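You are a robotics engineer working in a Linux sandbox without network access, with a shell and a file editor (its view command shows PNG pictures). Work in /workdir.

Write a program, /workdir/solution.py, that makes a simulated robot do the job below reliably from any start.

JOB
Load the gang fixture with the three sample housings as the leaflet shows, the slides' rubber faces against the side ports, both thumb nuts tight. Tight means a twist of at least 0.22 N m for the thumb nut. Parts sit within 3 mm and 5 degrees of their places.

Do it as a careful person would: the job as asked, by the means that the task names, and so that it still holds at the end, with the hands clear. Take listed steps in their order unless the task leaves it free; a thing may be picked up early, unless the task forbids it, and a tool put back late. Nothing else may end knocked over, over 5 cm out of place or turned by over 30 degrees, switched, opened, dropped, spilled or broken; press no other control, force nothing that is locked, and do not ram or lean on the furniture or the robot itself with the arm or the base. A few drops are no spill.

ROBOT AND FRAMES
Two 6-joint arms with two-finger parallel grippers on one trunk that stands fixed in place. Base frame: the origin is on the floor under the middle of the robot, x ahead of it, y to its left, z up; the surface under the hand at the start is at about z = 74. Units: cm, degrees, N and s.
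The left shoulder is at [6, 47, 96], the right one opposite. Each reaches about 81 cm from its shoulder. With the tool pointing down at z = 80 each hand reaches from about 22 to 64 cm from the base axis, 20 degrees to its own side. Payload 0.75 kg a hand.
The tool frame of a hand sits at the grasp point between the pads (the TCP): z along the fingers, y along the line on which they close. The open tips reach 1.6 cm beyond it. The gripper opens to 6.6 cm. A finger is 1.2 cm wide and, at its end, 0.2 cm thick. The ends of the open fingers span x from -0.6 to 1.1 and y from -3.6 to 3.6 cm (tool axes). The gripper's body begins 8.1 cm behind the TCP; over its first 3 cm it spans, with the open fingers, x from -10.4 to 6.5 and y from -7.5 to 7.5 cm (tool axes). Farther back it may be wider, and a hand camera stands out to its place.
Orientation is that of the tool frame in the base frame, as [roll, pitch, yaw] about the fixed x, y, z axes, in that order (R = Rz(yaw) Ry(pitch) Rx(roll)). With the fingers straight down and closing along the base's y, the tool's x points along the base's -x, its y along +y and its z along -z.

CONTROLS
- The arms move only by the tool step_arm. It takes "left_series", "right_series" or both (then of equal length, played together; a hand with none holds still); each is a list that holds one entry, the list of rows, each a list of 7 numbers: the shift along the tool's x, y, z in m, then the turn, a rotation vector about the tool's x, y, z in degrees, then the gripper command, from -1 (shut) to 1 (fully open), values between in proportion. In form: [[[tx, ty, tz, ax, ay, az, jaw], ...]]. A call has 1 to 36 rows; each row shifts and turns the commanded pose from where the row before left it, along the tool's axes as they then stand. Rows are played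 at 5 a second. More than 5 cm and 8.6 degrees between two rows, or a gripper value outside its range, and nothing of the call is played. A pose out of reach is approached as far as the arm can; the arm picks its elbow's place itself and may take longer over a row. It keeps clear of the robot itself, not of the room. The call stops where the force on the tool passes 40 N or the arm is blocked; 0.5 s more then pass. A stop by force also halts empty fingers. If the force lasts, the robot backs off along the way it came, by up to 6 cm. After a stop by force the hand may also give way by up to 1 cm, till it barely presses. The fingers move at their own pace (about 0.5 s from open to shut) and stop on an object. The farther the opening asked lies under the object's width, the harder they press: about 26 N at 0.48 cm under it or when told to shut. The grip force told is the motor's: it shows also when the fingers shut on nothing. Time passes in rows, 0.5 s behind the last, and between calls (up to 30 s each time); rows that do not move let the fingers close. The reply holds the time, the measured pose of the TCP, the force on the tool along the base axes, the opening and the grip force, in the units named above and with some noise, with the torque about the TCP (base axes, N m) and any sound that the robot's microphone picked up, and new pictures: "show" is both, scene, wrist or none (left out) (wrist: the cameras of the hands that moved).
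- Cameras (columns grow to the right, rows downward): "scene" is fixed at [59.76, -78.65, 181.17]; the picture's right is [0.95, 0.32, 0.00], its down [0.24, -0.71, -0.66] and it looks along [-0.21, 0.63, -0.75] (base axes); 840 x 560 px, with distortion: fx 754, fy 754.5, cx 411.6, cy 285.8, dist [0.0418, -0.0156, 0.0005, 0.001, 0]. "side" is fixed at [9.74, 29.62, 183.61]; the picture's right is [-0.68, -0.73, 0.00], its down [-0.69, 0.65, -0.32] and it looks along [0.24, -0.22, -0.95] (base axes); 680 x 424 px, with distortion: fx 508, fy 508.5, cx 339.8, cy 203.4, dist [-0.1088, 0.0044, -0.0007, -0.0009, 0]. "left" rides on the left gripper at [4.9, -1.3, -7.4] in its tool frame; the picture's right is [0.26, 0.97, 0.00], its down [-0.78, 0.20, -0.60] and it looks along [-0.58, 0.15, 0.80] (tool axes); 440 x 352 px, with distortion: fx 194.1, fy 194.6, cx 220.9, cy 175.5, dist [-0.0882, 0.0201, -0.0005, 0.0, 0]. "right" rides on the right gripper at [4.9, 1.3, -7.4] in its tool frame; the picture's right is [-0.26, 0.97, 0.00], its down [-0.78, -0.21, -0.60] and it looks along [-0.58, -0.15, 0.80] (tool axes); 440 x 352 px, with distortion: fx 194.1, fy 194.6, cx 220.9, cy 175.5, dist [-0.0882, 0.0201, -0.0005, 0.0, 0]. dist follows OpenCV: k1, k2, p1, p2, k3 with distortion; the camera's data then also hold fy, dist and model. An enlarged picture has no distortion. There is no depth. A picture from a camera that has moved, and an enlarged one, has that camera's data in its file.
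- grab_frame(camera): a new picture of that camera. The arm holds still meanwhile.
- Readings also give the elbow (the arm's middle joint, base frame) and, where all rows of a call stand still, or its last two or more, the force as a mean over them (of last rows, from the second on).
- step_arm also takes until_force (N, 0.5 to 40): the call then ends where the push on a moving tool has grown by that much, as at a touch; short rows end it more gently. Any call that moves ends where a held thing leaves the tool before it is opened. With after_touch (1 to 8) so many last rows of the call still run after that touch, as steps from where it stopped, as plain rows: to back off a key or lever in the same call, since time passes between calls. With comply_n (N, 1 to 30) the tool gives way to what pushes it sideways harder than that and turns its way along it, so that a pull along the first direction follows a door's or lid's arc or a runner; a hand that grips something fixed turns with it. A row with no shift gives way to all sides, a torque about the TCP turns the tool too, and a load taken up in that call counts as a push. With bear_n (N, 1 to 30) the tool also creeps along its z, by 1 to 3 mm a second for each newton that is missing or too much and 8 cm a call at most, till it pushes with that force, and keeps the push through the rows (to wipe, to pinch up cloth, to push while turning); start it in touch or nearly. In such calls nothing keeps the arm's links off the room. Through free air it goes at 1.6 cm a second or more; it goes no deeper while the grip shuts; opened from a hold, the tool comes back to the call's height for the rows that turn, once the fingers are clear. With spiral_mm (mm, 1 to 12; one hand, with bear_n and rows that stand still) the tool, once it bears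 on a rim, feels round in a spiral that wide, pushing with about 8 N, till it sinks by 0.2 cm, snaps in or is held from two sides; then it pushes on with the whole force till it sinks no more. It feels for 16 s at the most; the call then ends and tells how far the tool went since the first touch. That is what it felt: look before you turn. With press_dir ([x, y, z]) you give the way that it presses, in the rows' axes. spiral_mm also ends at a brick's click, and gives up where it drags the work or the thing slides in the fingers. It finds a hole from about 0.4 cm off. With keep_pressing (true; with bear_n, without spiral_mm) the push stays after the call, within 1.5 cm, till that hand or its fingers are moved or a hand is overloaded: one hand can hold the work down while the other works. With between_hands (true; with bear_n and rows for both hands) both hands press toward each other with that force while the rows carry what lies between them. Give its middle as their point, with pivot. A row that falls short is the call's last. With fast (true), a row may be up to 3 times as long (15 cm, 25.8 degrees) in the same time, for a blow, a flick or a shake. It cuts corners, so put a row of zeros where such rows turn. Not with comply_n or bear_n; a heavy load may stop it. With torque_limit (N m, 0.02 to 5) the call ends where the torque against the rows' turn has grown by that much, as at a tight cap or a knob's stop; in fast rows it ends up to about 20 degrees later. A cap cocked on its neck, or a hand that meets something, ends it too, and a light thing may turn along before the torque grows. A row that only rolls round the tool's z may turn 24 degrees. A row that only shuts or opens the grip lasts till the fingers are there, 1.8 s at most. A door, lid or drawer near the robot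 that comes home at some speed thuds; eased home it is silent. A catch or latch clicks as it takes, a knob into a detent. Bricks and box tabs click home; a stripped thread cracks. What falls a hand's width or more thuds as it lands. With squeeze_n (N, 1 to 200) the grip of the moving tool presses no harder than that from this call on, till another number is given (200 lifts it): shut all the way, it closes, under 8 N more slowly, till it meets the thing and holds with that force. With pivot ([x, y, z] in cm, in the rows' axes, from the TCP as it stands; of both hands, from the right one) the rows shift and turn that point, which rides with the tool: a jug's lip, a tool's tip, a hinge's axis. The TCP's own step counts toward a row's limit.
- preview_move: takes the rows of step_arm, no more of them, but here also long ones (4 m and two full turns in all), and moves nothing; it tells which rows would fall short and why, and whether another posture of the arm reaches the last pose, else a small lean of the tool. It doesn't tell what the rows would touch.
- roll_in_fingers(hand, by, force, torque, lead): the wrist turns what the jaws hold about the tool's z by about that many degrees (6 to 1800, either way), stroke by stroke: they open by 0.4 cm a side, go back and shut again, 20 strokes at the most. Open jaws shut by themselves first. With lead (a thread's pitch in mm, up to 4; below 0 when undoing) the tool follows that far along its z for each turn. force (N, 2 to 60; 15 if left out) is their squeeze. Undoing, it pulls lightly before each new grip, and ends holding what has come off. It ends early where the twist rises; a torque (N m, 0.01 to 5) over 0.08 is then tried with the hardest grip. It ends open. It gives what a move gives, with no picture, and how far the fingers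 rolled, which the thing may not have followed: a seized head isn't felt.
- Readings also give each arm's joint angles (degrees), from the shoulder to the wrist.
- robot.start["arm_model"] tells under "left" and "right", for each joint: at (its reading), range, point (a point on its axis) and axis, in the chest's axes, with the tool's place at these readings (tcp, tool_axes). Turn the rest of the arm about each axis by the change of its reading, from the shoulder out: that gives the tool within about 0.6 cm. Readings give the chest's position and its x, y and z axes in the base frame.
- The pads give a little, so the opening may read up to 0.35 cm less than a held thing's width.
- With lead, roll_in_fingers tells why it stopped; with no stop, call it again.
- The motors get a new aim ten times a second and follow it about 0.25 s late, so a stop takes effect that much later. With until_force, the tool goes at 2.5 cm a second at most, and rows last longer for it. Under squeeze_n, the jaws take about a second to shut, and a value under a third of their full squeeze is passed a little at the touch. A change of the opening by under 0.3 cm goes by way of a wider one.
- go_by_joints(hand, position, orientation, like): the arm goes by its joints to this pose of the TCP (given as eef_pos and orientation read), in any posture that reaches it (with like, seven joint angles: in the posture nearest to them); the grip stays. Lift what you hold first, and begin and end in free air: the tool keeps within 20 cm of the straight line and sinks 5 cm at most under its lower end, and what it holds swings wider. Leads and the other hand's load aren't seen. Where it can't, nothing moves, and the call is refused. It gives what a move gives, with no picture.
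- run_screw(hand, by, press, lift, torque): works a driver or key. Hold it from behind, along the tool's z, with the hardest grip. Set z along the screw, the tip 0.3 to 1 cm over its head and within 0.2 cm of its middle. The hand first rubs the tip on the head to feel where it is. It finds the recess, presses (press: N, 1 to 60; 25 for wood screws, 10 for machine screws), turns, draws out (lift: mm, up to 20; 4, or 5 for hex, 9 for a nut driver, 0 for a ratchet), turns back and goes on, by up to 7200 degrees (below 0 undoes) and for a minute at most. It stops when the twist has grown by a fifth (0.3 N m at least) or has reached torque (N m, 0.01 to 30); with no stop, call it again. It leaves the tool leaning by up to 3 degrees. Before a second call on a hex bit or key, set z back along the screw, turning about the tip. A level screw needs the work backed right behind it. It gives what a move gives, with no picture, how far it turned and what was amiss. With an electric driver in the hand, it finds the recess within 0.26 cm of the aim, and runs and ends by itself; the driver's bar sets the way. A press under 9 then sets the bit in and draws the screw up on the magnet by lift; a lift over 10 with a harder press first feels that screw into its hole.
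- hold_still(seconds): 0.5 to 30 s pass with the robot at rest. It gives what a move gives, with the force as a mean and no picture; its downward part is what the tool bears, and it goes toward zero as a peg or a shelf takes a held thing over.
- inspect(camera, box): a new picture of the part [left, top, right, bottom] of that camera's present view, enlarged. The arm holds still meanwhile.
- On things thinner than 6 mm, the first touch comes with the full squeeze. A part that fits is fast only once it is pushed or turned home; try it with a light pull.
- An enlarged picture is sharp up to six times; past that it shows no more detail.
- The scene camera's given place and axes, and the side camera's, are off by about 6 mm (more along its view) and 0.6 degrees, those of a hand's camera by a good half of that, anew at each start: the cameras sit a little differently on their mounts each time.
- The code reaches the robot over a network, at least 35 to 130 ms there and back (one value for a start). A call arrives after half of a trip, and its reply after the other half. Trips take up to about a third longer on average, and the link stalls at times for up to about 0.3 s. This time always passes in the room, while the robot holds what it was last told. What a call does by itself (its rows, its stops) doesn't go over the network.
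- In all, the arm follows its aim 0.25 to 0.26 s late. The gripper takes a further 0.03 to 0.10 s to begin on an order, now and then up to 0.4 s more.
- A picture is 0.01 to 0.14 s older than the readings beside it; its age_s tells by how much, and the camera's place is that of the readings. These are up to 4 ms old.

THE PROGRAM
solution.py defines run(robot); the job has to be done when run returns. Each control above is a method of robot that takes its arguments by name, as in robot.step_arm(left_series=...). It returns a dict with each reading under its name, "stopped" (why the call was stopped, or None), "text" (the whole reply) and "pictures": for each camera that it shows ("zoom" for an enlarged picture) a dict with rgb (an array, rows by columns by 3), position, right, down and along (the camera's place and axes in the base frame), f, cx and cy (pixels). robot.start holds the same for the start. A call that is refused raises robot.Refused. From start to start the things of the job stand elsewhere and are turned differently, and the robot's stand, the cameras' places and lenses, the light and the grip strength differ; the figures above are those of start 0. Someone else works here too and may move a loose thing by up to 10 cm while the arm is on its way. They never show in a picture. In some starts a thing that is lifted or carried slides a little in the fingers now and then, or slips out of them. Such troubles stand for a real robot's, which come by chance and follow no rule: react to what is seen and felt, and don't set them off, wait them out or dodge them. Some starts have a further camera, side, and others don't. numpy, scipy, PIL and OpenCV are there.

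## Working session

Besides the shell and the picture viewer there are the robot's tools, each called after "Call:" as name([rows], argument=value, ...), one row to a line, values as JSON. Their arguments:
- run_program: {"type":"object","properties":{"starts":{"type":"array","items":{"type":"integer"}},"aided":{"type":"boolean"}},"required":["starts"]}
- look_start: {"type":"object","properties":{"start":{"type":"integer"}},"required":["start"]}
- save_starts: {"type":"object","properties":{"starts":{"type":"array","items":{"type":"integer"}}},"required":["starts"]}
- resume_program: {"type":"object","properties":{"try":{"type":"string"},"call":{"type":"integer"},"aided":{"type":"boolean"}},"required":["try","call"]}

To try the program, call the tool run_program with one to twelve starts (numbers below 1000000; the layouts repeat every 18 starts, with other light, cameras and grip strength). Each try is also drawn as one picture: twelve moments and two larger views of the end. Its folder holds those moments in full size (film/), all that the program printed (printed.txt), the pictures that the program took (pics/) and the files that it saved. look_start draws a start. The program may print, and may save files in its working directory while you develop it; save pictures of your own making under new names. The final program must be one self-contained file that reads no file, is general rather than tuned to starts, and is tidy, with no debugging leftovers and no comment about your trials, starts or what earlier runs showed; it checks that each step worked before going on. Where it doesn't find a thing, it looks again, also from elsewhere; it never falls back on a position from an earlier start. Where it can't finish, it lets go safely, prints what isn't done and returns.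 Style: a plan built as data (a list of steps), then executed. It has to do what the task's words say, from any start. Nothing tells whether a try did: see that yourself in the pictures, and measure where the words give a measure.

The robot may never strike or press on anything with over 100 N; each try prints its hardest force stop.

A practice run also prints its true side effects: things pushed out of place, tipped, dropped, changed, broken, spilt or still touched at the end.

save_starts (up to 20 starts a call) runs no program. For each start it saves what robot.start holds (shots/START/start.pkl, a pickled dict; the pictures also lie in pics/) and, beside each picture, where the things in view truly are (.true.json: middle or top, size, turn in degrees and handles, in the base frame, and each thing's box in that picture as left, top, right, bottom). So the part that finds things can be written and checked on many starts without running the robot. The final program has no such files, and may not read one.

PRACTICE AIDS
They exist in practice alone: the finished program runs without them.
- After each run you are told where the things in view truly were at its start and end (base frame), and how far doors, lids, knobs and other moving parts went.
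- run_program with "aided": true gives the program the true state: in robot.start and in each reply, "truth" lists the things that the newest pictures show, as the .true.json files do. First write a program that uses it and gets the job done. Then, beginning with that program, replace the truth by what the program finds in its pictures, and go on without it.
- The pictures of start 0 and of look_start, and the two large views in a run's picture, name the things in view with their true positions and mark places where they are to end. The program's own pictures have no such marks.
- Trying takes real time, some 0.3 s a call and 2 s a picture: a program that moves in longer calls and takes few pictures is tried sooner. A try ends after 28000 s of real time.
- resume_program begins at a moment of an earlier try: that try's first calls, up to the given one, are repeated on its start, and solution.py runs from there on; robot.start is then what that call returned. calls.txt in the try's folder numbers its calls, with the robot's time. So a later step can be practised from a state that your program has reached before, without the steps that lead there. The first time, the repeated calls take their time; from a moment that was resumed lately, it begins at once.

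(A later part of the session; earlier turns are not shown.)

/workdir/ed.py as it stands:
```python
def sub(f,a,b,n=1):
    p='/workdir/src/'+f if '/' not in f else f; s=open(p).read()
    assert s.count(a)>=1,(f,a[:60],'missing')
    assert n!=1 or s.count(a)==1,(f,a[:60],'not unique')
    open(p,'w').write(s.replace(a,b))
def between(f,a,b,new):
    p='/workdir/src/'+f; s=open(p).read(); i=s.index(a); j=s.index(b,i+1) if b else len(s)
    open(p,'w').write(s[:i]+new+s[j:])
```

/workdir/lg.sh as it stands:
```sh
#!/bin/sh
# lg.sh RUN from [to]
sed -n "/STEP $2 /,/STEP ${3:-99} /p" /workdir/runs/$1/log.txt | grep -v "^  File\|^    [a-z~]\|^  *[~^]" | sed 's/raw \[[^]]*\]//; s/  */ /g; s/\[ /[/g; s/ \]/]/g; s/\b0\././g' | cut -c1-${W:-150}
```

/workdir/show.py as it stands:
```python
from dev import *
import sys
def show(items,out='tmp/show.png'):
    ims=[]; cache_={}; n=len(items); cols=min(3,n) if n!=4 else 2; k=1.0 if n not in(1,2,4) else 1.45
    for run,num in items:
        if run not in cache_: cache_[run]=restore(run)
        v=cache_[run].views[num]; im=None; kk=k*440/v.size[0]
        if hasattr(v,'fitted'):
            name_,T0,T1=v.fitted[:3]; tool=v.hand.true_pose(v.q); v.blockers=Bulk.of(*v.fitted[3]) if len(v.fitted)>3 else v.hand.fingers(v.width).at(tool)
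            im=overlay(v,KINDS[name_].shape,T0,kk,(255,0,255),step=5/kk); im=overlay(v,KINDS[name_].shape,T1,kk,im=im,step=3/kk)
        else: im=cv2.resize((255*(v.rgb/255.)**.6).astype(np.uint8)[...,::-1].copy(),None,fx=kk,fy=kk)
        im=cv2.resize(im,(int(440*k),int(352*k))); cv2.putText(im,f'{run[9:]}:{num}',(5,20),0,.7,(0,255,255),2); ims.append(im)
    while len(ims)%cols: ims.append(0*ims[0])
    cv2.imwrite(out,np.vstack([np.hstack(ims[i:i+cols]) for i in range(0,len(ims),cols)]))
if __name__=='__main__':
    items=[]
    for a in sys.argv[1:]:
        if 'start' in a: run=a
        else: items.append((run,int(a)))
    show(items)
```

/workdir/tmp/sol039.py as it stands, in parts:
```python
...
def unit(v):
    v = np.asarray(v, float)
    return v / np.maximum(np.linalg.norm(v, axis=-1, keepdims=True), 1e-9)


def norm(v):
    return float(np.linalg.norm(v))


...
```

```bash
cd /workdir
for s in 1 2 3 5 7 10 11 12 14 17; do echo "=== $s"; grep -a '^!!\|^STEP' runs/039_start$s/log.txt | awk '/^STEP/{st=$2; next}{print st": "$0}' | cut -c1-130 | head -24; done
```

```text
=== 1
7: !! load: the left hand has met something t 192.7
7: !! load: a housing is not where it was t 257.0
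8: !! load: the housing has slid in the fingers t 510.0
17: !! load: a nipple lies the other way round t 1063.6
19: !! load: a nut is not where it was t 1228.5
20: !! load: a nut is not on its stud t 1496.2
21: !! tighten: a nut is not on its stud t 1749.6
21: !! tighten: the slide has slid in the fingers t 1808.8
21: !! tighten: a slide is not where it was t 1835.2
21: !! tighten: a slide is not to be found t 1956.4
21: !! tighten: a slide is not to be found t 2105.6
21: !! tighten: a slide is not to be found t 2245.0
21: !! tighten: a slide is not to be found t 2389.8
21: !! tighten: a slide is not to be found t 2538.2
=== 2
4: !! fetch: a nipple is not where it was t 44.0
11: !! load: the slide has slid in the fingers t 611.8
11: !! load: the slide has slid in the fingers t 751.1
11: !! load: the slide has slid in the fingers t 849.9
11: !! load: the slide has slid in the fingers t 979.1
11: !! load: the slide has slid in the fingers t 1105.2
17: !! load: a nipple lies the other way round t 1444.0
17: !! load: a slide is not where it was t 1576.0
17: !! load: a slide cannot be gripped where it seems to be t 1603.2
17: !! load: a slide cannot be gripped where it seems to be t 1627.1
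17: !! load: the slide has slid in the fingers t 1765.7
17: !! load: the left slide does not go in t 2035.5
17: !! load: the slide has slid in the fingers t 2046.7
17: !! load: the left slide does not go in t 2305.4
=== 3
6: !! load: the left arm was stopped: stopped in row 1 (left hand): the held thing left the tool; the commanded pose is now the me
6: !! a housing has left the fingers t 51.5
15: !! load: the left arm was stopped: stopped in row 7 (left hand): the held thing left the tool; the commanded pose is now the m
15: !! a nipple has left the fingers t 758.5
15: !! load: a nipple is not to be found t 895.8
15: !! load: a nipple is not to be found t 1067.5
15: !! load: a nipple is not to be found t 1233.6
15: !! load: a nipple is not to be found t 1401.9
15: !! load: a nipple is not to be found t 1578.9
15: !! load: a nipple is not to be found t 1740.2
15: !! load: a nipple is not to be found t 1907.2
=== 5
4: !! fetch: the right arm was stopped: stopped in row 7 (right hand): the force on the tool passed its limit at 40 N (the reading
4: !! fetch: the slide has slid in the fingers t 186.1
7: !! load: the left arm was stopped: stopped in row 4 (left hand): the held thing left the tool; the commanded pose is now the me
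7: !! a housing has left the fingers t 421.8
10: !! load: the right arm was stopped: stopped in row 4 (right hand): the held thing left the tool; the commanded pose is now the
10: !! a slide has left the fingers t 621.9
15: !! load: a nipple is not where it was t 1057.1
17: !! load: a nipple cannot be gripped where it seems to be t 1189.2
17: !! load: a nipple cannot be gripped where it seems to be t 1207.0
17: !! load: a nipple cannot be gripped where it seems to be t 1220.7
17: !! load: a nipple cannot be gripped where it seems to be t 1235.9
17: !! load: a nipple cannot be gripped where it seems to be t 1250.2
17: !! load: a nipple cannot be gripped where it seems to be t 1266.5
17: !! load: a nipple cannot be gripped where it seems to be t 1282.3
17: !! load: a nipple cannot be gripped where it seems to be t 1296.9
=== 7
7: !! load: the left arm was stopped: stopped in row 9 (left hand): the held thing left the tool; the commanded pose is now the me
7: !! a housing has left the fingers t 146.8
7: !! load: the left arm was stopped: stopped in row 8 (left hand): the held thing left the tool; the commanded pose is now the me
7: !! a housing has left the fingers t 214.1
7: !! load: a housing cannot be gripped where it seems to be t 224.7
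7: !! load: a housing cannot be gripped where it seems to be t 279.4
7: !! load: a housing cannot be gripped where it seems to be t 342.9
7: !! load: a housing cannot be gripped where it seems to be t 387.2
7: !! load: a housing cannot be gripped where it seems to be t 398.6
7: !! load: a housing cannot be gripped where it seems to be t 454.4
=== 10
4: !! fetch: the slide has slid in the fingers t 79.7
4: !! fetch: the slide has slid in the fingers t 159.0
4: !! fetch: the slide has slid in the fingers t 236.5
9: !! load: the slide has slid in the fingers t 653.8
9: !! load: a slide is not where it was t 766.9
9: !! load: a slide is not to be found t 950.1
9: !! load: a slide is not to be found t 1167.8
11: !! load: a slide was missed t 1625.0
11: !! load: no way to stand a slide up t 1659.8
11: !! load: no way to stand a slide up t 1678.9
11: !! load: no way to stand a slide up t 1691.0
11: !! load: no way to stand a slide up t 1703.1
11: !! load: no way to stand a slide up t 1716.5
11: !! load: no way to stand a slide up t 1732.0
11: !! load: no way to stand a slide up t 1746.0
=== 11
7: !! load: the left arm was stopped: stopped in row 7 (left hand): the held thing left the tool; the commanded pose is now the me
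7: !! a housing has left the fingers t 229.2
9: !! load: the slide has slid in the fingers t 624.1
9: !! load: a slide is not where it was t 650.4
9: !! load: the slide has slid in the fingers t 698.8
11: !! load: the right slide does not go in t 1234.3
=== 12
9: !! load: the slide has slid in the fingers t 208.5
9: !! load: the slide has slid in the fingers t 272.0
9: !! load: the slide has slid in the fingers t 315.0
9: !! load: the slide has slid in the fingers t 329.6
9: !! load: the right hand has met something t 351.1
9: !! load: the right hand has met something t 367.8
9: !! load: the right hand has met something t 383.8
9: !! load: the right hand has met something t 399.8
=== 14
16: !! load: the right arm was stopped: stopped in row 8 (right hand): the held thing left the tool; the commanded pose is now the
16: !! a nipple has left the fingers t 752.6
=== 17
17: !! load: a nipple lies the other way round t 679.6
```

```bash
cd /workdir && W=150 ./lg.sh 039_start12 9 | head -90
```

```text
STEP 9 load middle slide t 133.7 cpu 27.52 MB 144
 carry right slide [4.71 -24.66 .58] to middle slide [6.65 . 2.2] sweep None tilt 42 yaw 0 w 1.2 cost 6.42 t 6.1
 look 15 slide 0 [.07 -.07 -.01 -.14 -.1 .28] .64 238 .64
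 look 15 slide 1 [.07 -.08 -.03 -.22 -.16 .27] .64 239 .33
 line up [.01 .02 .07]
 width 1.14 1.2 [.04 .02 .09]
 look 16 slide 0 [-.01 -.09 -.04 -.02 -.29 .25] .46 75 .75
 look 16 slide 1 [-.08 -.09 -.03 -1.92 4.37 .4] .67 126 7.65
 look 17 fixture 0 [-.03 -.01 -.06 -.18 .14 -.09] .81 467 1.68
 line up [-.04 .01 -.05]
 insert .9 [-.11 -.02 -8.74] [11.5, 11.1, -.4]
 insert .9 [-.16 -.12 -7.67] [2.8, 1.6, .2]
 insert .9 [-.11 -.01 -6.72] [1.7, .9, 1.2]
 insert .9 [-.11 -.02 -6.13] [.9, .8, 2.9]
 insert .9 [.06 -.26 -5.79] [4.1, 2.3, 4.7]
 trim [.04 -.37 -5.79]
 insert .9 [.08 -.67 -5.73] [-2.3, -.7, 5.2]
 look 18 slide 0 [-.01 .02 -.06 .07 .26 -.16] .64 121 .45
 look 18 slide 1 [-. .03 -.08 .09 .52 .03] .67 130 .12
 look 19 fixture 0 [-.04 -.06 -.05 -.14 .11 -.18] .85 338 1.39
 short .27 -.2
 line up [.19 .06 .01]
 line up [.2 .16 -.06]
 short .3 2.3
 short .25 1.1
 short .22 .3
 line up [.02 . -.22]
 insert .9 [-.24 .01 -8.98] [1.9, 1.9, 1.8]
 insert .9 [-.21 . -8.3] [.9, 2.0, 2.6]
 insert .9 [.09 .16 -7.19] [-6.3, -4.9, -.3]
 trim [-.08 -.01 -7.31]
 insert .9 [-.39 -.01 -6.73] [14.2, 10.6, -2.3]
 trim [.06 -.07 -6.75]
 insert .9 [.1 .02 -5.65] [-4.6, -5.1, .0]
 insert .9 [-.16 -.49 -5.61] [6.8, 4.6, 6.7]
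 look 20 slide 0 [. . -.03 .08 .18 -.13] .67 130 .17
 look 20 slide 1 [.01 . -.04 .12 .33 -.07] .7 136 .04
 TRUTH slide centre [7.1 . 20.1] believed [6.66 .11 19.9] foot 14.7 yaw -90.0 tilt 5
 TRUTH slide centre [. -25.3 5.9] believed [6.66 .11 19.9] foot .6 yaw -83.0 tilt 0
 TRUTH slide centre [-4.8 -25.8 5.9] believed [6.66 .11 19.9] foot .6 yaw -83.0 tilt 0
!! load: the slide has slid in the fingers t 208.5
 carry right slide [6.65 .1 14.6] to middle slide [6.65 . 2.2] sweep None tilt 44 yaw 0 w 1.2 cost 3.42 t 212.0
 look 21 slide 0 [. . -.01 .02 .07 -.04] .66 128 .02
 look 21 slide 1 [.01 -.3 -.12 -1.73 -.04 .18] .69 112 .37
 look 22 fixture 0 [-.1 -.06 -.05 -.17 .11 -.21] .85 333 1.94
 short .75 -.2
 short .18 .0
 short .18 -.1
 line up [-.01 -.03 -.18]
 insert .9 [-.06 .13 -8.3] [1.5, 1.5, 1.8]
 insert .9 [-.13 -. -7.3] [2.9, 3.5, .4]
 insert .9 [-.09 -.02 -6.64] [4.0, 3.8, .7]
 insert .9 [-.18 -.05 -6.1] [.4, -.8, 3.1]
 insert .9 [-.25 -.27 -6.06] [6.7, 5.4, 7.9]
 look 23 slide 0 [.04 -.01 .08 -.03 -.15 .08] .59 117 .68
 look 23 slide 1 [.03 -.22 -.02 -1.44 -.19 -.22] .65 111 .22
 look 24 fixture 0 [-.06 -.07 -.03 -.13 .12 -.18] .79 306 1.35
 line up [-.12 .02 -.09]
 short .36 -.4
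 short .23 .2
 short .23 .4
 line up [.02 -. -.23]
 insert .9 [-.09 . -8.67] [12.9, 10.9, -.3]
 insert .9 [-.24 .04 -7.82] [-.7, -.7, 1.1]
 insert .9 [-.19 .11 -7.19] [1.7, .8, .6]
 insert .9 [-.15 -.01 -6.15] [3.5, 3.4, 2.2]
 insert .9 [-.25 -.25 -6.15] [4.0, 1.8, 7.1]
 look 25 slide 0 [-. . -.02 .02 -.04 .01] .57 108 .04
 look 25 slide 1 [-.01 -.31 .12 -1.89 -.05 -.14] .69 121 .36
 look 26 fixture 0 [-.07 -.05 -.04 -.14 .13 -.16] .82 326 1.42
 line up [-.01 .02 .07]
 insert .9 [.01 .05 -8.23] [-8.0, -6.5, -1.9]
 insert .9 [-.12 .01 -7.51] [1.4, 1.1, 1.0]
 insert .9 [-.14 -.02 -6.69] [1.3, .7, 2.2]
 insert .9 [-.12 -.25 -6.22] [6.4, 6.2, 6.0]
 trim [-.12 -.27 -6.22]
 insert .9 [-.2 -.42 -6.2] [6.8, 5.3, 9.1]
 look 27 slide 0 [. -.14 .18 -.6 -.08 .05] .66 113 4.58
 look 27 slide 1 [-.01 -.23 .4 -1.47 .01 -.43] .71 122 .68
 TRUTH slide centre [7.1 .2 19.3] believed [6.7 -.21 19.96] foot 13.9 yaw -90.0 tilt 5
 TRUTH slide centre [. -25.3 5.9] believed [6.7 -.21 19.96] foot .6 yaw -83.0 tilt 0
 TRUTH slide centre [-4.8 -25.8 5.9] believed [6.7 -.21 19.96] foot .6 yaw -83.0 tilt 0
!! load: the slide has slid in the fingers t 272.0
 carry right slide [6.7 -.29 14.66] to middle slide [6.65 . 2.2] sweep None tilt 46 yaw 0 w 1.2 cost 4.25 t 275.9
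 look 28 slide 0 [.03 -.12 .03 -.22 -.15 .12] .54 84 1.17
 look 28 slide 1 [-.01 -.12 .03 -1.12 .26 -1.1] .66 107 .39
 look 29 fixture 0 [-.01 -.07 -.05 -.13 .05 -.04] .85 284 .89
 line up [-.01 .04 .26]
 short .22 -2.0
 line up [-.01 .01 .08]
```

```bash
cd /workdir && python3 show.py 039_start12 15 16 18 20 && cat src/b_fit.py
```

```text
# ---------------------------------------------------------------- bodies, pictures and model fitting

def box_corners(x, y, z):
    return np.array([[a, b, c] for a in x for b in y for c in z], float)


class Bulk:
    """A set of convex bodies, each given by its bounding planes and a sphere around it."""

    SIDES = 16

    def __init__(self, hulls=()):
        self.planes = np.zeros((len(hulls), self.SIDES, 4))
        self.middles, self.radii = np.zeros((len(hulls), 3)), np.zeros(len(hulls))
        for k, corners in enumerate(hulls):
            planes = np.unique(ConvexHull(corners).equations.round(4), axis=0)
            self.planes[k] = np.resize(planes, (self.SIDES, 4))
            self.middles[k] = (corners.min(0) + corners.max(0)) / 2
            self.radii[k] = np.linalg.norm(corners - self.middles[k], axis=1).max()

    @staticmethod
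    def of(planes, middles, radii):
        bulk = Bulk()
        bulk.planes, bulk.middles, bulk.radii = planes, middles, radii
        return bulk

    def at(self, T):
        return Bulk.of(self.planes @ inverse(T), apply(T, self.middles), self.radii)

    def grown(self, margin):
        return Bulk.of(self.planes - [0, 0, 0, margin], self.middles, self.radii + margin)

    def __add__(self, other):
        return Bulk.of(np.vstack([self.planes, other.planes]), np.vstack([self.middles, other.middles]),
                       np.r_[self.radii, other.radii])

    def hides(self, eye, points, skin=0.02):
        """Which points lie behind one of the bodies as seen from the eye."""
        rays, towards = points - eye, self.middles - eye
        along = np.clip(unit(rays) @ towards.T, 0, np.linalg.norm(rays, axis=1, keepdims=True))
        point, body = np.nonzero((towards ** 2).sum(1) - along ** 2 < self.radii ** 2)
        start = (self.planes @ np.r_[eye, 1] + skin)[body]
        rate = (self.planes[body, :, :3] @ rays[point, :, None])[..., 0] + 1e-12
        at = -start / rate
        through = np.where(rate < 0, at, 0).max(1, initial=0) < np.where(rate > 0, at, 1).min(1, initial=1)
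        return np.bincount(point[through], minlength=len(points)) > 0

    def gaps(self, points, limit):
        """Each point's distance from the bodies, at most limit; negative inside."""
        low, high = points.min(0) - limit, points.max(0) + limit
        near = np.nonzero(np.linalg.norm(self.middles - np.clip(self.middles, low, high), axis=1) < self.radii)[0]
        middles = self.middles[near]
        apart = (points ** 2).sum(1)[:, None] - 2 * points @ middles.T + (middles ** 2).sum(1)
        point, body = np.nonzero(apart < (self.radii[near] + limit) ** 2)
        planes = self.planes[near[body]]
        gaps = np.full(len(points), float(limit))
        np.minimum.at(gaps, point, ((planes[..., :3] @ points[point, :, None])[..., 0] + planes[..., 3]).max(1))
        return gaps


class View:
    """A picture with its camera; T is the camera's pose (x right, y down, z along)."""

    def __init__(self, picture):
        u, _, vt = np.linalg.svd(np.array([picture["right"], picture["down"], picture["along"]], float).T)
        self.T = pose(picture["position"], u @ vt)
        self.rgb = np.asarray(picture["rgb"])
        self.size = np.array(self.rgb.shape[1::-1])
        self.f = np.array([picture["f"], picture.get("fy", picture["f"])], float)
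        self.centre = np.array([picture["cx"], picture["cy"]], float) - PIXEL_ORIGIN
        self.dist = np.array(picture.get("dist", [0] * 5), float)
        self.blockers, self.blurred = Bulk(), {}

    @property
    def eye(self):
        return self.T[:3, 3]

    def project(self, points):
        c = (np.asarray(points, float) - self.eye) @ self.T[:3, :3]
        depth = np.maximum(c[..., 2], 1e-3)
        x, y = c[..., 0] / depth, c[..., 1] / depth
        k1, k2, p1, p2, k3 = self.dist
        r = np.minimum(x * x + y * y, 3.0)
        g = 1 + r * (k1 + r * (k2 + r * k3))
        flat = np.stack([x * g + 2 * p1 * x * y + p2 * (r + 2 * x * x),
                         y * g + p1 * (r + 2 * y * y) + 2 * p2 * x * y], -1)
        return flat * self.f + self.centre

    def inside(self, pixels, margin=0):
        return ((pixels >= margin) & (pixels <= self.size - 1 - margin)).all(-1)

    def rays(self, pixels):
        pixels = np.asarray(pixels, float)
        flat = ((pixels - self.centre) / self.f).reshape(-1, 1, 2)
        flat = cv2.undistortPoints(flat, np.eye(3), self.dist).reshape(pixels.shape)
        return unit(np.concatenate([flat, np.ones_like(flat[..., :1])], -1) @ self.T[:3, :3].T)

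    def on_level(self, pixels, z):
        rays = self.rays(pixels)
        return self.eye + rays * (z - self.eye[2]) / np.minimum(rays[..., 2:], -1e-3)

    def sees(self, points, margin=3):
        points = np.atleast_2d(points)
        seen = self.inside(self.project(points), margin)
        seen[seen] = ~self.blockers.hides(self.eye, points[seen])
        return seen

    def pixel_size(self, point):
        return max(float((point - self.eye) @ self.T[:3, 2]), 4.0) / self.f[0]

    def colours(self, table):
        """Hue, saturation and lightness of each pixel, relative to the table's colour."""
        levels = np.log(cv2.GaussianBlur(self.rgb.astype(np.float32), (0, 0), 0.8) + 8) - table
        red, blue = levels[..., 0] - levels[..., 1], levels[..., 2] - levels[..., 1]
        return np.degrees(np.arctan2(blue, red)), np.hypot(red, blue), levels.mean(-1)

    def edge_peaks(self, pixels, normals, reach, scale, count=5):
        """Offsets along the normals at which the picture has edges, and how clear these are (0 to 1)."""
        if scale not in self.blurred:
            image = cv2.GaussianBlur(np.log(self.rgb.astype(np.float32) + 18), (0, 0), 0.8 * scale)
            thin = image[::scale, ::scale][::3]
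            noise = np.percentile(np.sqrt(((thin[:, 2:] - thin[:, :-2]) ** 2).mean(-1)), 45)
            self.blurred[scale] = image, max(float(noise), 0.004 * np.sqrt(scale))
        image, noise = self.blurred[scale]
        steps = np.arange(-reach - 2, reach + 3)
        at = pixels[:, None] + scale * steps[:, None] * normals[:, None]
        along = scale * normals[:, None, ::-1] * [1.5, -1.5]
        profile = sum(sample(image, at + k * along) for k in (-1, 0, 1)) / 3
        size = np.sqrt(((profile[:, 2:] - profile[:, :-2]) ** 2).mean(-1)) / noise
        left, mid, right = size[:, :-2], size[:, 1:-1], size[:, 2:]
        peak = (mid >= left) & (mid > right) & (mid > 1.8)
        offsets = steps[2:-2] + np.where(peak, 0.5 * (left - right) / np.minimum(left - 2 * mid + right, -1e-6), 0)
        merits = np.where(peak, mid / (mid + 5), 0)
        best = np.argsort(-merits, 1)[:, :count]
        return np.take_along_axis(offsets, best, 1), np.take_along_axis(merits, best, 1)


def sample(image, pixels):
    pixels = np.asarray(pixels, np.float32)
    grid = pixels.reshape(len(pixels), -1, 2)
    values = cv2.remap(image, grid, None, cv2.INTER_LINEAR, borderMode=cv2.BORDER_REPLICATE)
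    return values.reshape(pixels.shape[:-1] + image.shape[2:])


class Shape:
    """Edges and bulk of a rigid thing in its own frame."""

    def __init__(self):
        self.lines, self.rings, self.cones, self.hulls = [], [], [], []

    @cached_property
    def bulk(self):
        return Bulk(self.hulls)

    @cached_property
    def corners(self):
        return np.vstack(self.hulls or [np.reshape(self.lines, (-1, 3))])

    @cached_property
    def middle(self):
        return (self.corners.min(0) + self.corners.max(0)) / 2

    def body(self, corners):
        self.hulls.append(np.asarray(corners, float))
        return self

    def line(self, start, end):
        return self.outline([start, end], closed=False)

    def outline(self, corners, closed=True):
        corners = np.asarray(corners, float)
        self.lines += list(zip(corners, np.roll(corners, -1, 0)))[:len(corners) - (not closed)]
        return self

    def prism(self, face, sweep, edges=True):
        face = np.asarray(face, float)
        if edges:
            self.outline(face).outline(face + sweep)
            self.lines += list(zip(face, face + sweep))
        return self.body(np.vstack([face, face + sweep]))

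    def box(self, x, y, z, edges=True):
        face = [[x[0], y[0], z[0]], [x[1], y[0], z[0]], [x[1], y[1], z[0]], [x[0], y[1], z[0]]]
        return self.prism(face, UP * (z[1] - z[0]), edges)

    def ring(self, centre, radius, axis=UP):
        self.rings.append((np.asarray(centre, float), radius, align(UP, axis)))
        return self

    def rounding(self, origin, radius, span, axis, facing):
        """A rounded edge: the quarter of a cylinder around the direction facing."""
        base = np.asarray(origin, float) + np.multiply(axis, span[0])
        self.cones.append((base, radius, radius, span[1] - span[0], align(UP, axis), unit(facing)))
        return self

    def lathe(self, origin, profile, axis=UP, rings=None):
        """A turned body; profile lists (radius, height) from one end on, rings those that show as edges."""
        origin, axis, R = np.asarray(origin, float), np.asarray(axis, float), align(UP, axis)
        around = circle(14) @ R.T
        for k in range(len(profile)) if rings is None else rings:
            self.ring(origin + axis * profile[k][1], profile[k][0], axis)
        for (r0, h0), (r1, h1) in zip(profile, profile[1:]):
            if h1 - h0 > 1e-3:
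                self.cones.append((origin + axis * h0, r0, r1, h1 - h0, R, None))
                self.body(np.vstack([origin + axis * h0 + r0 * around, origin + axis * h1 + r1 * around]))
        return self

    def edges(self, eye, spacing):
        """Points on the edges and outlines, with their tangents."""
        lines = list(self.lines)
        for base, r0, r1, height, R, facing in self.cones:
            e = R.T @ (eye - base)
            reach = (r0 + (r1 - r0) * e[2] / height) / max(np.hypot(e[0], e[1]), 1e-6)
            for side in (-1, 1) if abs(reach) < 0.97 else ():
                a = np.arctan2(e[1], e[0]) + side * np.arccos(reach)
                out = R @ [np.cos(a), np.sin(a), 0]
                if facing is None or out @ facing > 0.7:
                    lines.append((base + r0 * out, base + r1 * out + R[:, 2] * height))
        lines = np.reshape(lines, (-1, 2, 3))
        spans = lines[:, 1] - lines[:, 0]
        counts = (np.linalg.norm(spans, axis=1) / spacing + 0.2).astype(int)
        line = np.repeat(np.arange(len(lines)), counts)
        shares = (np.arange(len(line)) - (np.cumsum(counts) - counts)[line] + 0.5) / counts[line]
        points, tangents = [lines[line, 0] + spans[line] * shares[:, None]], [unit(spans)[line]]
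        for centre, radius, R in self.rings:
            around = circle(max(10, int(2 * np.pi * radius / spacing)))
            points.append(centre + radius * around @ R.T)
            tangents.append(np.cross(UP, around) @ R.T)
        return np.vstack(points), np.vstack(tangents)

    def visible_edges(self, view, T, step):
        """Edge points (own frame) that the view shows about step pixels apart, their pixels and normals."""
        eye = apply(inverse(T), view.eye)
        points, tangents = self.edges(eye, step * view.pixel_size(apply(T, self.middle)))
        keep = view.sees(apply(T, points))
        keep[keep] = ~self.bulk.hides(eye, points[keep])
        points, tangents = points[keep], tangents[keep]
        pixels = view.project(apply(T, points))
        along = unit(view.project(apply(T, points + 0.01 * tangents)) - pixels)
        return points, pixels, along[:, ::-1] * [1, -1]


class Fit:
    """A shape's fitted pose, the information that the pictures gave on it, and the share of edges found."""

    def __init__(self, T, centre, information, share, count):
        self.T, self.centre, self.information, self.share, self.count = T, centre, information, share, count

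    def temper(self, T0, spread, pixel_size):
        """Allow for the model's own faults: what the picture shows only faintly is left as in T0."""
        weight, prior = min(1, 25 / (self.count + 1) * (pixel_size / 0.03) ** 2), np.linalg.inv(spread)
        pull = (self.information + prior) @ twist_between(T0, self.T, self.centre)
        twist = np.linalg.solve(self.information + prior / weight, pull)
        self.T = twisted(T0, twist, self.centre)
        return twist @ prior @ twist


def edge_rows(view, shape, T, centre, step):
    """A shape's visible edge pixels, their normals, and how a twist about centre moves them along these."""
    points, pixels, normals = shape.visible_edges(view, T, step)
    points = apply(T, points)
    slopes = ((view.project(points + 0.01 * np.eye(3)[:, None]) - pixels) * normals).sum(-1).T / 0.01
    return pixels, normals, np.hstack([slopes, np.radians(np.cross(points - centre, slopes))])


def settle(J, offsets, merits, prior, bias, starts, widths):
    """From each start, pull the model's edges onto the nearest edges found; gives the best outcome."""
    squares = (J[:, :, None] * J[:, None]).reshape(len(J), 36)
    steps = starts
    for width in widths:
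        miss = offsets.T[:, None].astype(np.float32) - (steps @ J.T).astype(np.float32)
        pulls = (merits.T[:, None].astype(np.float32) * np.exp(-0.5 * (miss / float(width)) ** 2)) ** 2 + 1e-12
        total = pulls.sum(0)
        weights, aims = np.sqrt(total), (pulls * miss).sum(0) / total + steps @ J.T
        quality = weights.sum(1) / 4 - 0.5 * ((steps + bias) @ prior * (steps + bias)).sum(1)
        keep = np.argsort(-quality)[:max(4, int(0.7 * len(steps)))]
        weights, aims = weights[keep] / (2 * width) ** 2, aims[keep]
        information = (weights @ squares).reshape(-1, 6, 6)
        steps = np.linalg.solve(information + prior, ((weights * aims) @ J - prior @ bias)[..., None])[..., 0]
    return steps[0], information[0]


def fit_shape(views, shape, T0, spread, centre=None, start=None, tries=60):
    """Move a shape from T0 till its edges lie on those of the pictures.

    spread gives the expected errors of T0 as a twist about centre: six deviations or a covariance.
    """
    centre = apply(T0, shape.middle) if centre is None else centre
    spread = np.asarray(spread, float)
    prior = np.diag(spread ** -2.0) if spread.ndim == 1 else np.linalg.inv(spread)
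    T, doubt = (T0, np.linalg.inv(prior)) if start is None else (start, np.linalg.inv(prior) / 3)
    random, failed = np.random.default_rng(0), Fit(T0, centre, np.zeros((6, 6)), 0.0, 0)
    J = np.vstack([edge_rows(view, shape, T, centre, 8)[2] for view in views])
    if len(J) < 4:
        return failed
    scale = 2 ** int(np.clip(np.log2(np.sqrt((J @ doubt * J).sum(1).mean()) / 2.5 + 1e-6), 0, 3))
    stages = [(scale, 12)] + [(scale >> k, 7) for k in range(1, 4) if scale >> k] + [(1, 5), (1, 2)]
    for number, (scale, reach) in enumerate(stages):
        bias = twist_between(T0, T, centre)
        rows = [(view, *edge_rows(view, shape, T, centre + bias[:3], 4 * scale)) for view in views]
        rows = [(J / scale, *view.edge_peaks(pixels, normals, reach, scale, min(reach, 5)))
                for view, pixels, normals, J in rows if len(J)]
        if not rows:
            return failed
        J, offsets, merits = (np.vstack(part) for part in zip(*rows))
        starts, widths = np.zeros((1, 6)), (1.0, 0.8, 0.7, 0.6, 0.6)
        if reach > 2:
            if number:
                doubt = np.linalg.inv(prior + J.T @ J / len(J) * (6 / reach) ** 2)
            starts = np.vstack([starts, random.normal(size=(tries, 6)) @ np.linalg.cholesky(doubt).T])
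            widths = np.geomspace(0.25 * reach, 0.8, 9)
        few = slice(None, None, 1 + len(J) // 450 if reach > 2 else 1)
        step, information = settle(J[few], offsets[few], merits[few], prior, bias, starts, widths)
        T = twisted(T, step, centre + bias[:3])
    on_edge = ((np.abs(offsets - (J @ step)[:, None]) < 1.1) & (merits > 0.33)).any(1)
    return Fit(T, centre, information, float(on_edge.mean()), int(on_edge.sum()))


def hunt_shape(views, shape, T0, spread, centre):
    """The best of many fits, begun all over the range that the spread (a covariance) allows."""
    def merit(fit):
        twist = twist_between(T0, fit.T, centre)
        return fit.share * min(1, fit.count / 40) - 0.003 * twist @ np.linalg.solve(spread, twist)

    twists = np.random.default_rng(0).normal(size=(15, 6)) @ np.linalg.cholesky(spread).T
    starts = [None] + [twisted(T0, twist, centre) for twist in twists]
    return max((fit_shape(views, shape, T0, spread, centre, start, 100) for start in starts), key=merit)
```

View /workdir/tmp/show.png

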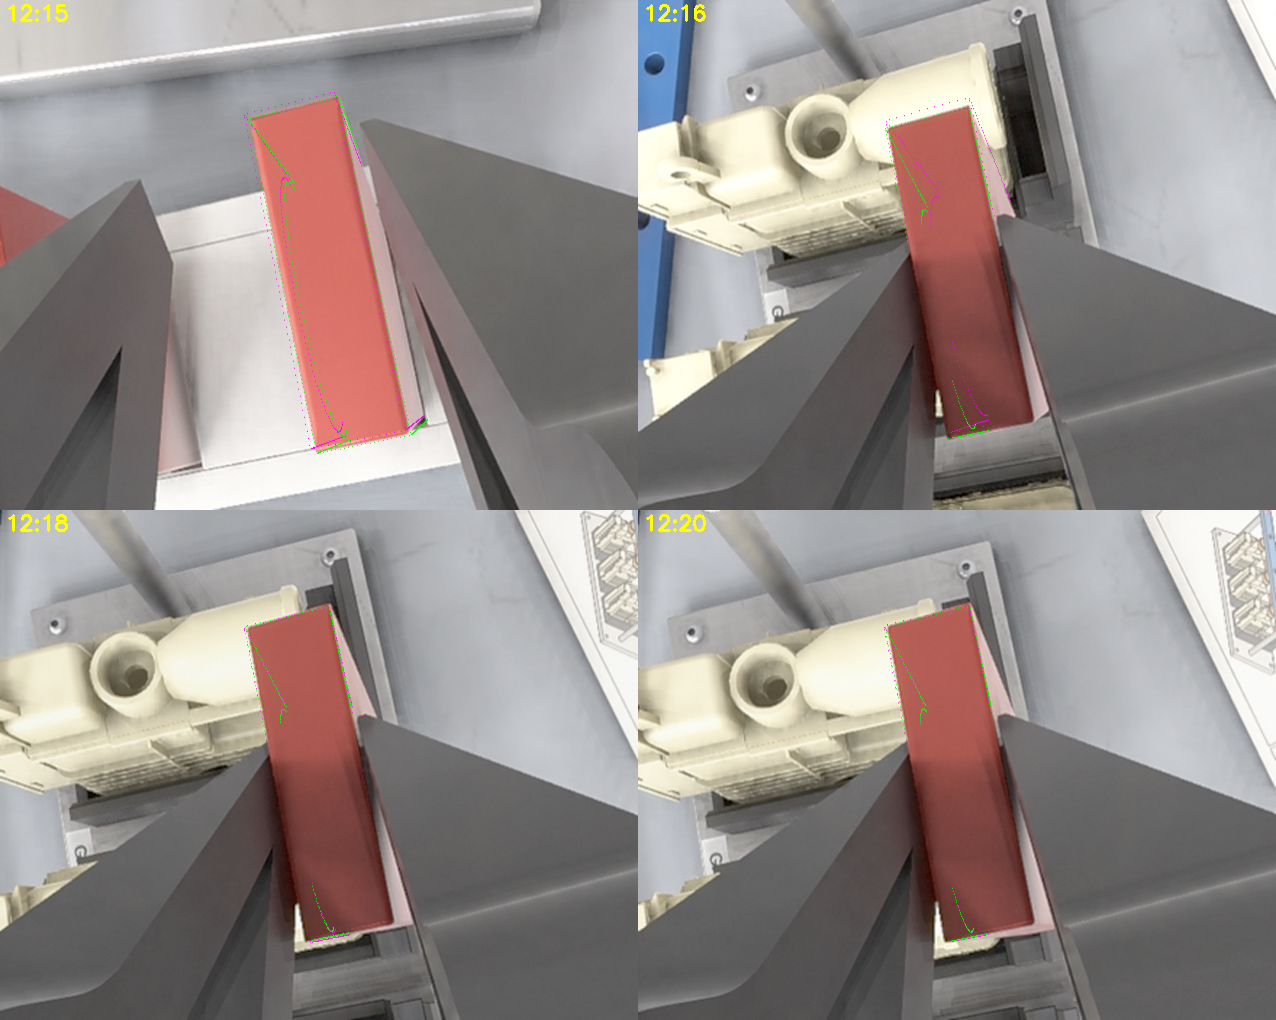

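```bash
cd /workdir && python3 - <<'E'
from ed import *
sub('b_fit.py','''        along = np.clip(unit(rays) @ towards.T, 0, np.linalg.norm(rays, axis=1, keepdims=True))
        point, body = np.nonzero((towards ** 2).sum(1) - along ** 2 < self.radii ** 2)''','''        abreast = unit(rays) @ towards.T
        along = np.clip(abreast, 0, np.linalg.norm(rays, axis=1, keepdims=True))
        point, body = np.nonzero((towards ** 2).sum(1) + along * (along - 2 * abreast) < self.radii ** 2)''')
E
W=170 ./lg.sh 039_start12 9 | tail -n +104 | grep -v "insert\|trim" | head -40
```

```text
 look 32 slide 0 [-. -.22 .04 .05 .13 -.14] .48 65 2.28
 look 32 slide 1 [. -.15 .27 -1.5 -.14 -.04] .66 111 .33
 TRUTH slide centre [7. .8 19.] believed [6.58 -.12 20.35] foot 13.7 yaw -89.0 tilt 5
 TRUTH slide centre [. -25.3 5.9] believed [6.58 -.12 20.35] foot .6 yaw -83.0 tilt 0
 TRUTH slide centre [-4.8 -25.8 5.9] believed [6.58 -.12 20.35] foot .6 yaw -83.0 tilt 0
!! load: the slide has slid in the fingers t 315.0
 carry right slide [6.59 -.26 15.06] to None [-20.5 -7. .] sweep None tilt 50 yaw 1 w 1.2 cost 13.31 t 318.7
 look 33 slide 0 [.02 .07 -.01 .03 -.06 .02] .24 39 .6
 look 33 slide 1 [-.36 .73 -.16 4.62 2.71 -.39] .53 107 2.72
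 TRUTH slide centre [-20.3 -5.8 7.2] believed [-20.8 -5.66 9.08] foot 1.8 yaw -60.0 tilt 6
 TRUTH slide centre [-4.8 -25.8 5.9] believed [-20.8 -5.66 9.08] foot .6 yaw -83.0 tilt 0
 TRUTH slide centre [. -25.3 5.9] believed [-20.8 -5.66 9.08] foot .6 yaw -83.0 tilt 0
!! load: the slide has slid in the fingers t 329.6
 carry right slide [-20.99 -5.18 3.81] to None [-20.5 -7. .] sweep None tilt 44 yaw 2 w 1.2 cost 12.5 t 333.1
 look 34 slide 0 [-. -. .06 .01 -.01 -.03] .53 112 .17
 look 34 slide 1 [.03 .03 -.74 .35 -.42 1.47] .58 100 2.22
 short 1.55 16.1
 TRUTH slide centre [-19.7 -6.7 5.5] believed [-20.58 -6.87 8.98] foot .0 yaw -60.0 tilt 8
 TRUTH slide centre [-4.8 -25.8 5.9] believed [-20.58 -6.87 8.98] foot .6 yaw -83.0 tilt 0
 TRUTH slide centre [. -25.3 5.9] believed [-20.58 -6.87 8.98] foot .6 yaw -83.0 tilt 0
!! load: the right hand has met something t 351.1
 carry right slide [-20.58 -6.85 3.68] to None [-16. -16. .] sweep None tilt 44 yaw 2 w 1.2 cost 13.01 t 353.3
 look 35 slide 0 [-.01 . . .04 -. .06] .44 96 .04
 look 35 slide 1 [-. .01 -.08 .14 -.07 .47] .47 99 .09
 short 1.43 19.9
 TRUTH slide centre [-15.6 -16.4 5.6] believed [-16.21 -16.37 7.88] foot .0 yaw -75.0 tilt 13
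 TRUTH slide centre [-4.8 -25.8 5.9] believed [-16.21 -16.37 7.88] foot .6 yaw -83.0 tilt 0
 TRUTH slide centre [. -25.3 5.9] believed [-16.21 -16.37 7.88] foot .6 yaw -83.0 tilt 0
!! load: the right hand has met something t 367.8
 carry right slide [-16.25 -16.47 2.58] to None [-14.5 -1. .] sweep None tilt 44 yaw 2 w 1.2 cost 13.24 t 370.0
 look 36 slide 0 [.01 .09 -.07 .2 -.09 .15] .46 100 .96
 look 36 slide 1 [-.01 .07 -.1 .19 .26 -.98] .52 114 .35
 short 1.12 12.4
 TRUTH slide centre [-14.6 -2.2 5.7] believed [-14.67 -1.34 7.14] foot -.1 yaw -76.0 tilt 23
 TRUTH slide centre [-4.8 -25.8 5.9] believed [-14.67 -1.34 7.14] foot .6 yaw -83.0 tilt 0
 TRUTH slide centre [. -25.3 5.9] believed [-14.67 -1.34 7.14] foot .6 yaw -83.0 tilt 0
!! load: the right hand has met something t 383.8
 carry right slide [-14.68 -1.43 1.84] to None [-16. -25. .] sweep None tilt 44 yaw 2 w 1.2 cost 14.75 t 386.0
 look 37 slide 0 [.01 .13 -.05 .35 .19 .06] .36 72 2.46
 look 37 slide 1 [-.06 .07 -.2 .35 .62 -1.59] .48 96 1.0
```

```bash
cd /workdir && W=150 ./lg.sh 039_start2 11 12 | grep -v "short\|trim\|fixture" | head -75
```

```text
STEP 11 load right slide t 522.3 cpu 132.66 MB 327
 carry right slide [1.76 -26.1 .51] to right slide [6.65 -9. 2.2] sweep None tilt 48 yaw 0 w 1.2 cost 7.84 t 478.1
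 look 41 slide 0 [.08 -.16 -.04 -.02 .01 -.96] .58 190 .68
 look 41 slide 1 [.06 -.16 -.15 .02 .05 -1.04] .57 186 .64
 line up [-.09 -.02 -.08]
 width 1.15 1.2 [-.16 .01 -.06]
 look 42 slide 0 [-.05 .02 -.05 -.03 .13 -.] .53 58 .65
 look 42 slide 1 [-.05 .07 -.09 -1.34 -.05 .43] .56 61 .23
 line up [-.13 .1 -.17]
 line up [.36 .12 .66]
 line up [.16 .06 .17]
 line up [-.15 -.04 -.16]
 line up [-.16 -.04 .02]
 insert .9 [-.05 .11 -8.12] [17.4, 11.3, -1.6]
 insert .9 [.05 . -7.04] [-1.8, -1.9, -.4]
 insert .9 [-.07 .02 -6.] [-2.1, -1.7, -.3]
 insert .9 [.06 .08 -4.79] [15.4, 9.8, -2.1]
 insert .9 [.02 .05 -3.84] [15.7, 10.5, -2.8]
 insert .9 [-.16 -.13 -3.32] [11.0, 6.0, -1.2]
 insert .9 [-.19 -.14 -3.31] [14.6, 7.7, -.8]
 insert 1.3 [-.12 .02 -2.13] [-2.0, -1.8, 1.7]
 insert .9 [-.1 -.1 -1.12] [-12.8, -10.3, .3]
 insert .9 [-.06 -.01 -.2] [-12.0, -7.8, .8]
 look 44 slide 0 [.05 -.03 .05 -.15 -.2 .13] .59 70 .33
 look 44 slide 1 [.82 .01 -.05 -.08 3.97 -.34] .68 75 3.05
 put off .87 3.98
 look 45 slide 0 [.05 -.05 -. -.2 .06 .22] .54 50 .24
 look 45 slide 1 [-.64 .42 .15 3.5 6.69 .41] .8 99 5.36
 put off .69 7.56
 TRUTH slide centre [6.6 -9. 7.5] believed [6.09 -8.62 7.64] foot 2.2 yaw -90.0 tilt 0
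 carry left slide [5.48 -8.3 2.38] to right slide [6.65 -9. 2.2] sweep None tilt 42 yaw 81 w 4.5 cost 7.12 t 527.5
 look 46 slide 0 [-.01 -.18 -.06 -.12 -.04 3.6] .5 173 4.09
 look 46 slide 1 [.05 -.22 -.1 -.66 -.3 3.29] .62 213 2.74
 line up [.04 .1 .39]
 line up [.18 -.23 .71]
 line up [.05 -.06 -.08]
 width 4.44 4.5 [.05 -.02 -.07]
 look 47 slide 0 [-.06 .03 .01 -1.18 .26 .95] .54 170 4.67
 look 47 slide 1 [-.04 .03 .03 -3.26 -7.52 -2.12] .83 285 4.72
 TRUTH slide centre [6.9 -9.2 19.7] believed [7.01 -9.19 19.72] foot 14.2 yaw -94.0 tilt 7
 TRUTH slide centre [6.6 . 7.5] believed [7.01 -9.19 19.72] foot 2.2 yaw -90.0 tilt 0
 TRUTH slide centre [6.6 9. 7.5] believed [7.01 -9.19 19.72] foot 2.2 yaw -90.0 tilt 0
!! load: the slide has slid in the fingers t 611.8
 carry left slide [7.66 -9.44 14.47] to right slide [6.65 -9. 2.2] sweep None tilt 34 yaw 83 w 4.5 cost 4.31 t 614.5
 look 48 slide 0 [-.01 . -. .02 -.05 -.08] .79 270 .04
 line up [-.02 .1 -.14]
 insert .9 [-.04 .04 -8.69] [10.1, -12.1, -.8]
 insert .9 [-.03 .06 -7.88] [9.6, -10.7, -1.0]
 insert .9 [-.25 -.11 -6.93] [13.8, -14.4, -.3]
 insert .9 [-.04 .05 -6.02] [8.6, -11.5, -.9]
 insert .9 [.03 -.06 -4.98] [13.2, -16.0, -1.5]
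 insert .9 [-.05 -.1 -4.06] [13.2, -15.3, -2.1]
 insert .9 [-.23 .07 -3.39] [11.1, -14.4, -1.5]
 insert .9 [-.5 .29 -3.11] [.1, -.2, 2.7]
 insert .9 [-.43 .25 -2.72] [-2.1, 4.2, .3]
 insert .9 [-.47 .25 -2.45] [-1.9, 1.3, 1.6]
 insert .9 [-.57 .29 -2.43] [-7.7, 10.3, 1.5]
 look 50 slide 0 [-.14 -.01 .04 .77 1.34 -.7] .76 261 14.63
 look 50 slide 1 [.01 . -.01 .74 2.45 -.32] .78 270 .2
 line up [-.15 .11 -.12]
 line up [.08 -.04 .1]
 insert .9 [-.08 -. -8.57] [12.5, -15.6, -.1]
 insert .9 [-.23 .07 -7.93] [13.6, -15.2, -.7]
 insert .9 [-.15 -. -7.35] [13.0, -14.4, -1.2]
 insert .9 [-.03 -.09 -6.92] [-9.5, 10.5, -2.8]
 insert .9 [-.13 .19 -6.5] [2.0, -3.0, .4]
 insert .9 [-.02 .05 -5.66] [3.0, -3.3, 1.3]
 insert .9 [-.07 .15 -4.76] [1.6, -1.8, 1.8]
 insert .9 [.04 -.08 -3.5] [12.0, -13.5, -2.5]
 insert .9 [-.06 .09 -2.61] [8.5, -10.1, -2.8]
 insert .9 [-.34 .15 -2.45] [-2.5, 2.4, 5.4]
 look 52 slide 0 [. -. -.01 .16 -.04 -.19] .79 273 .11
 line up [-.13 .04 -.07]
 line up [.12 -.03 .34]
 line up [-.07 -.14 -.09]
```

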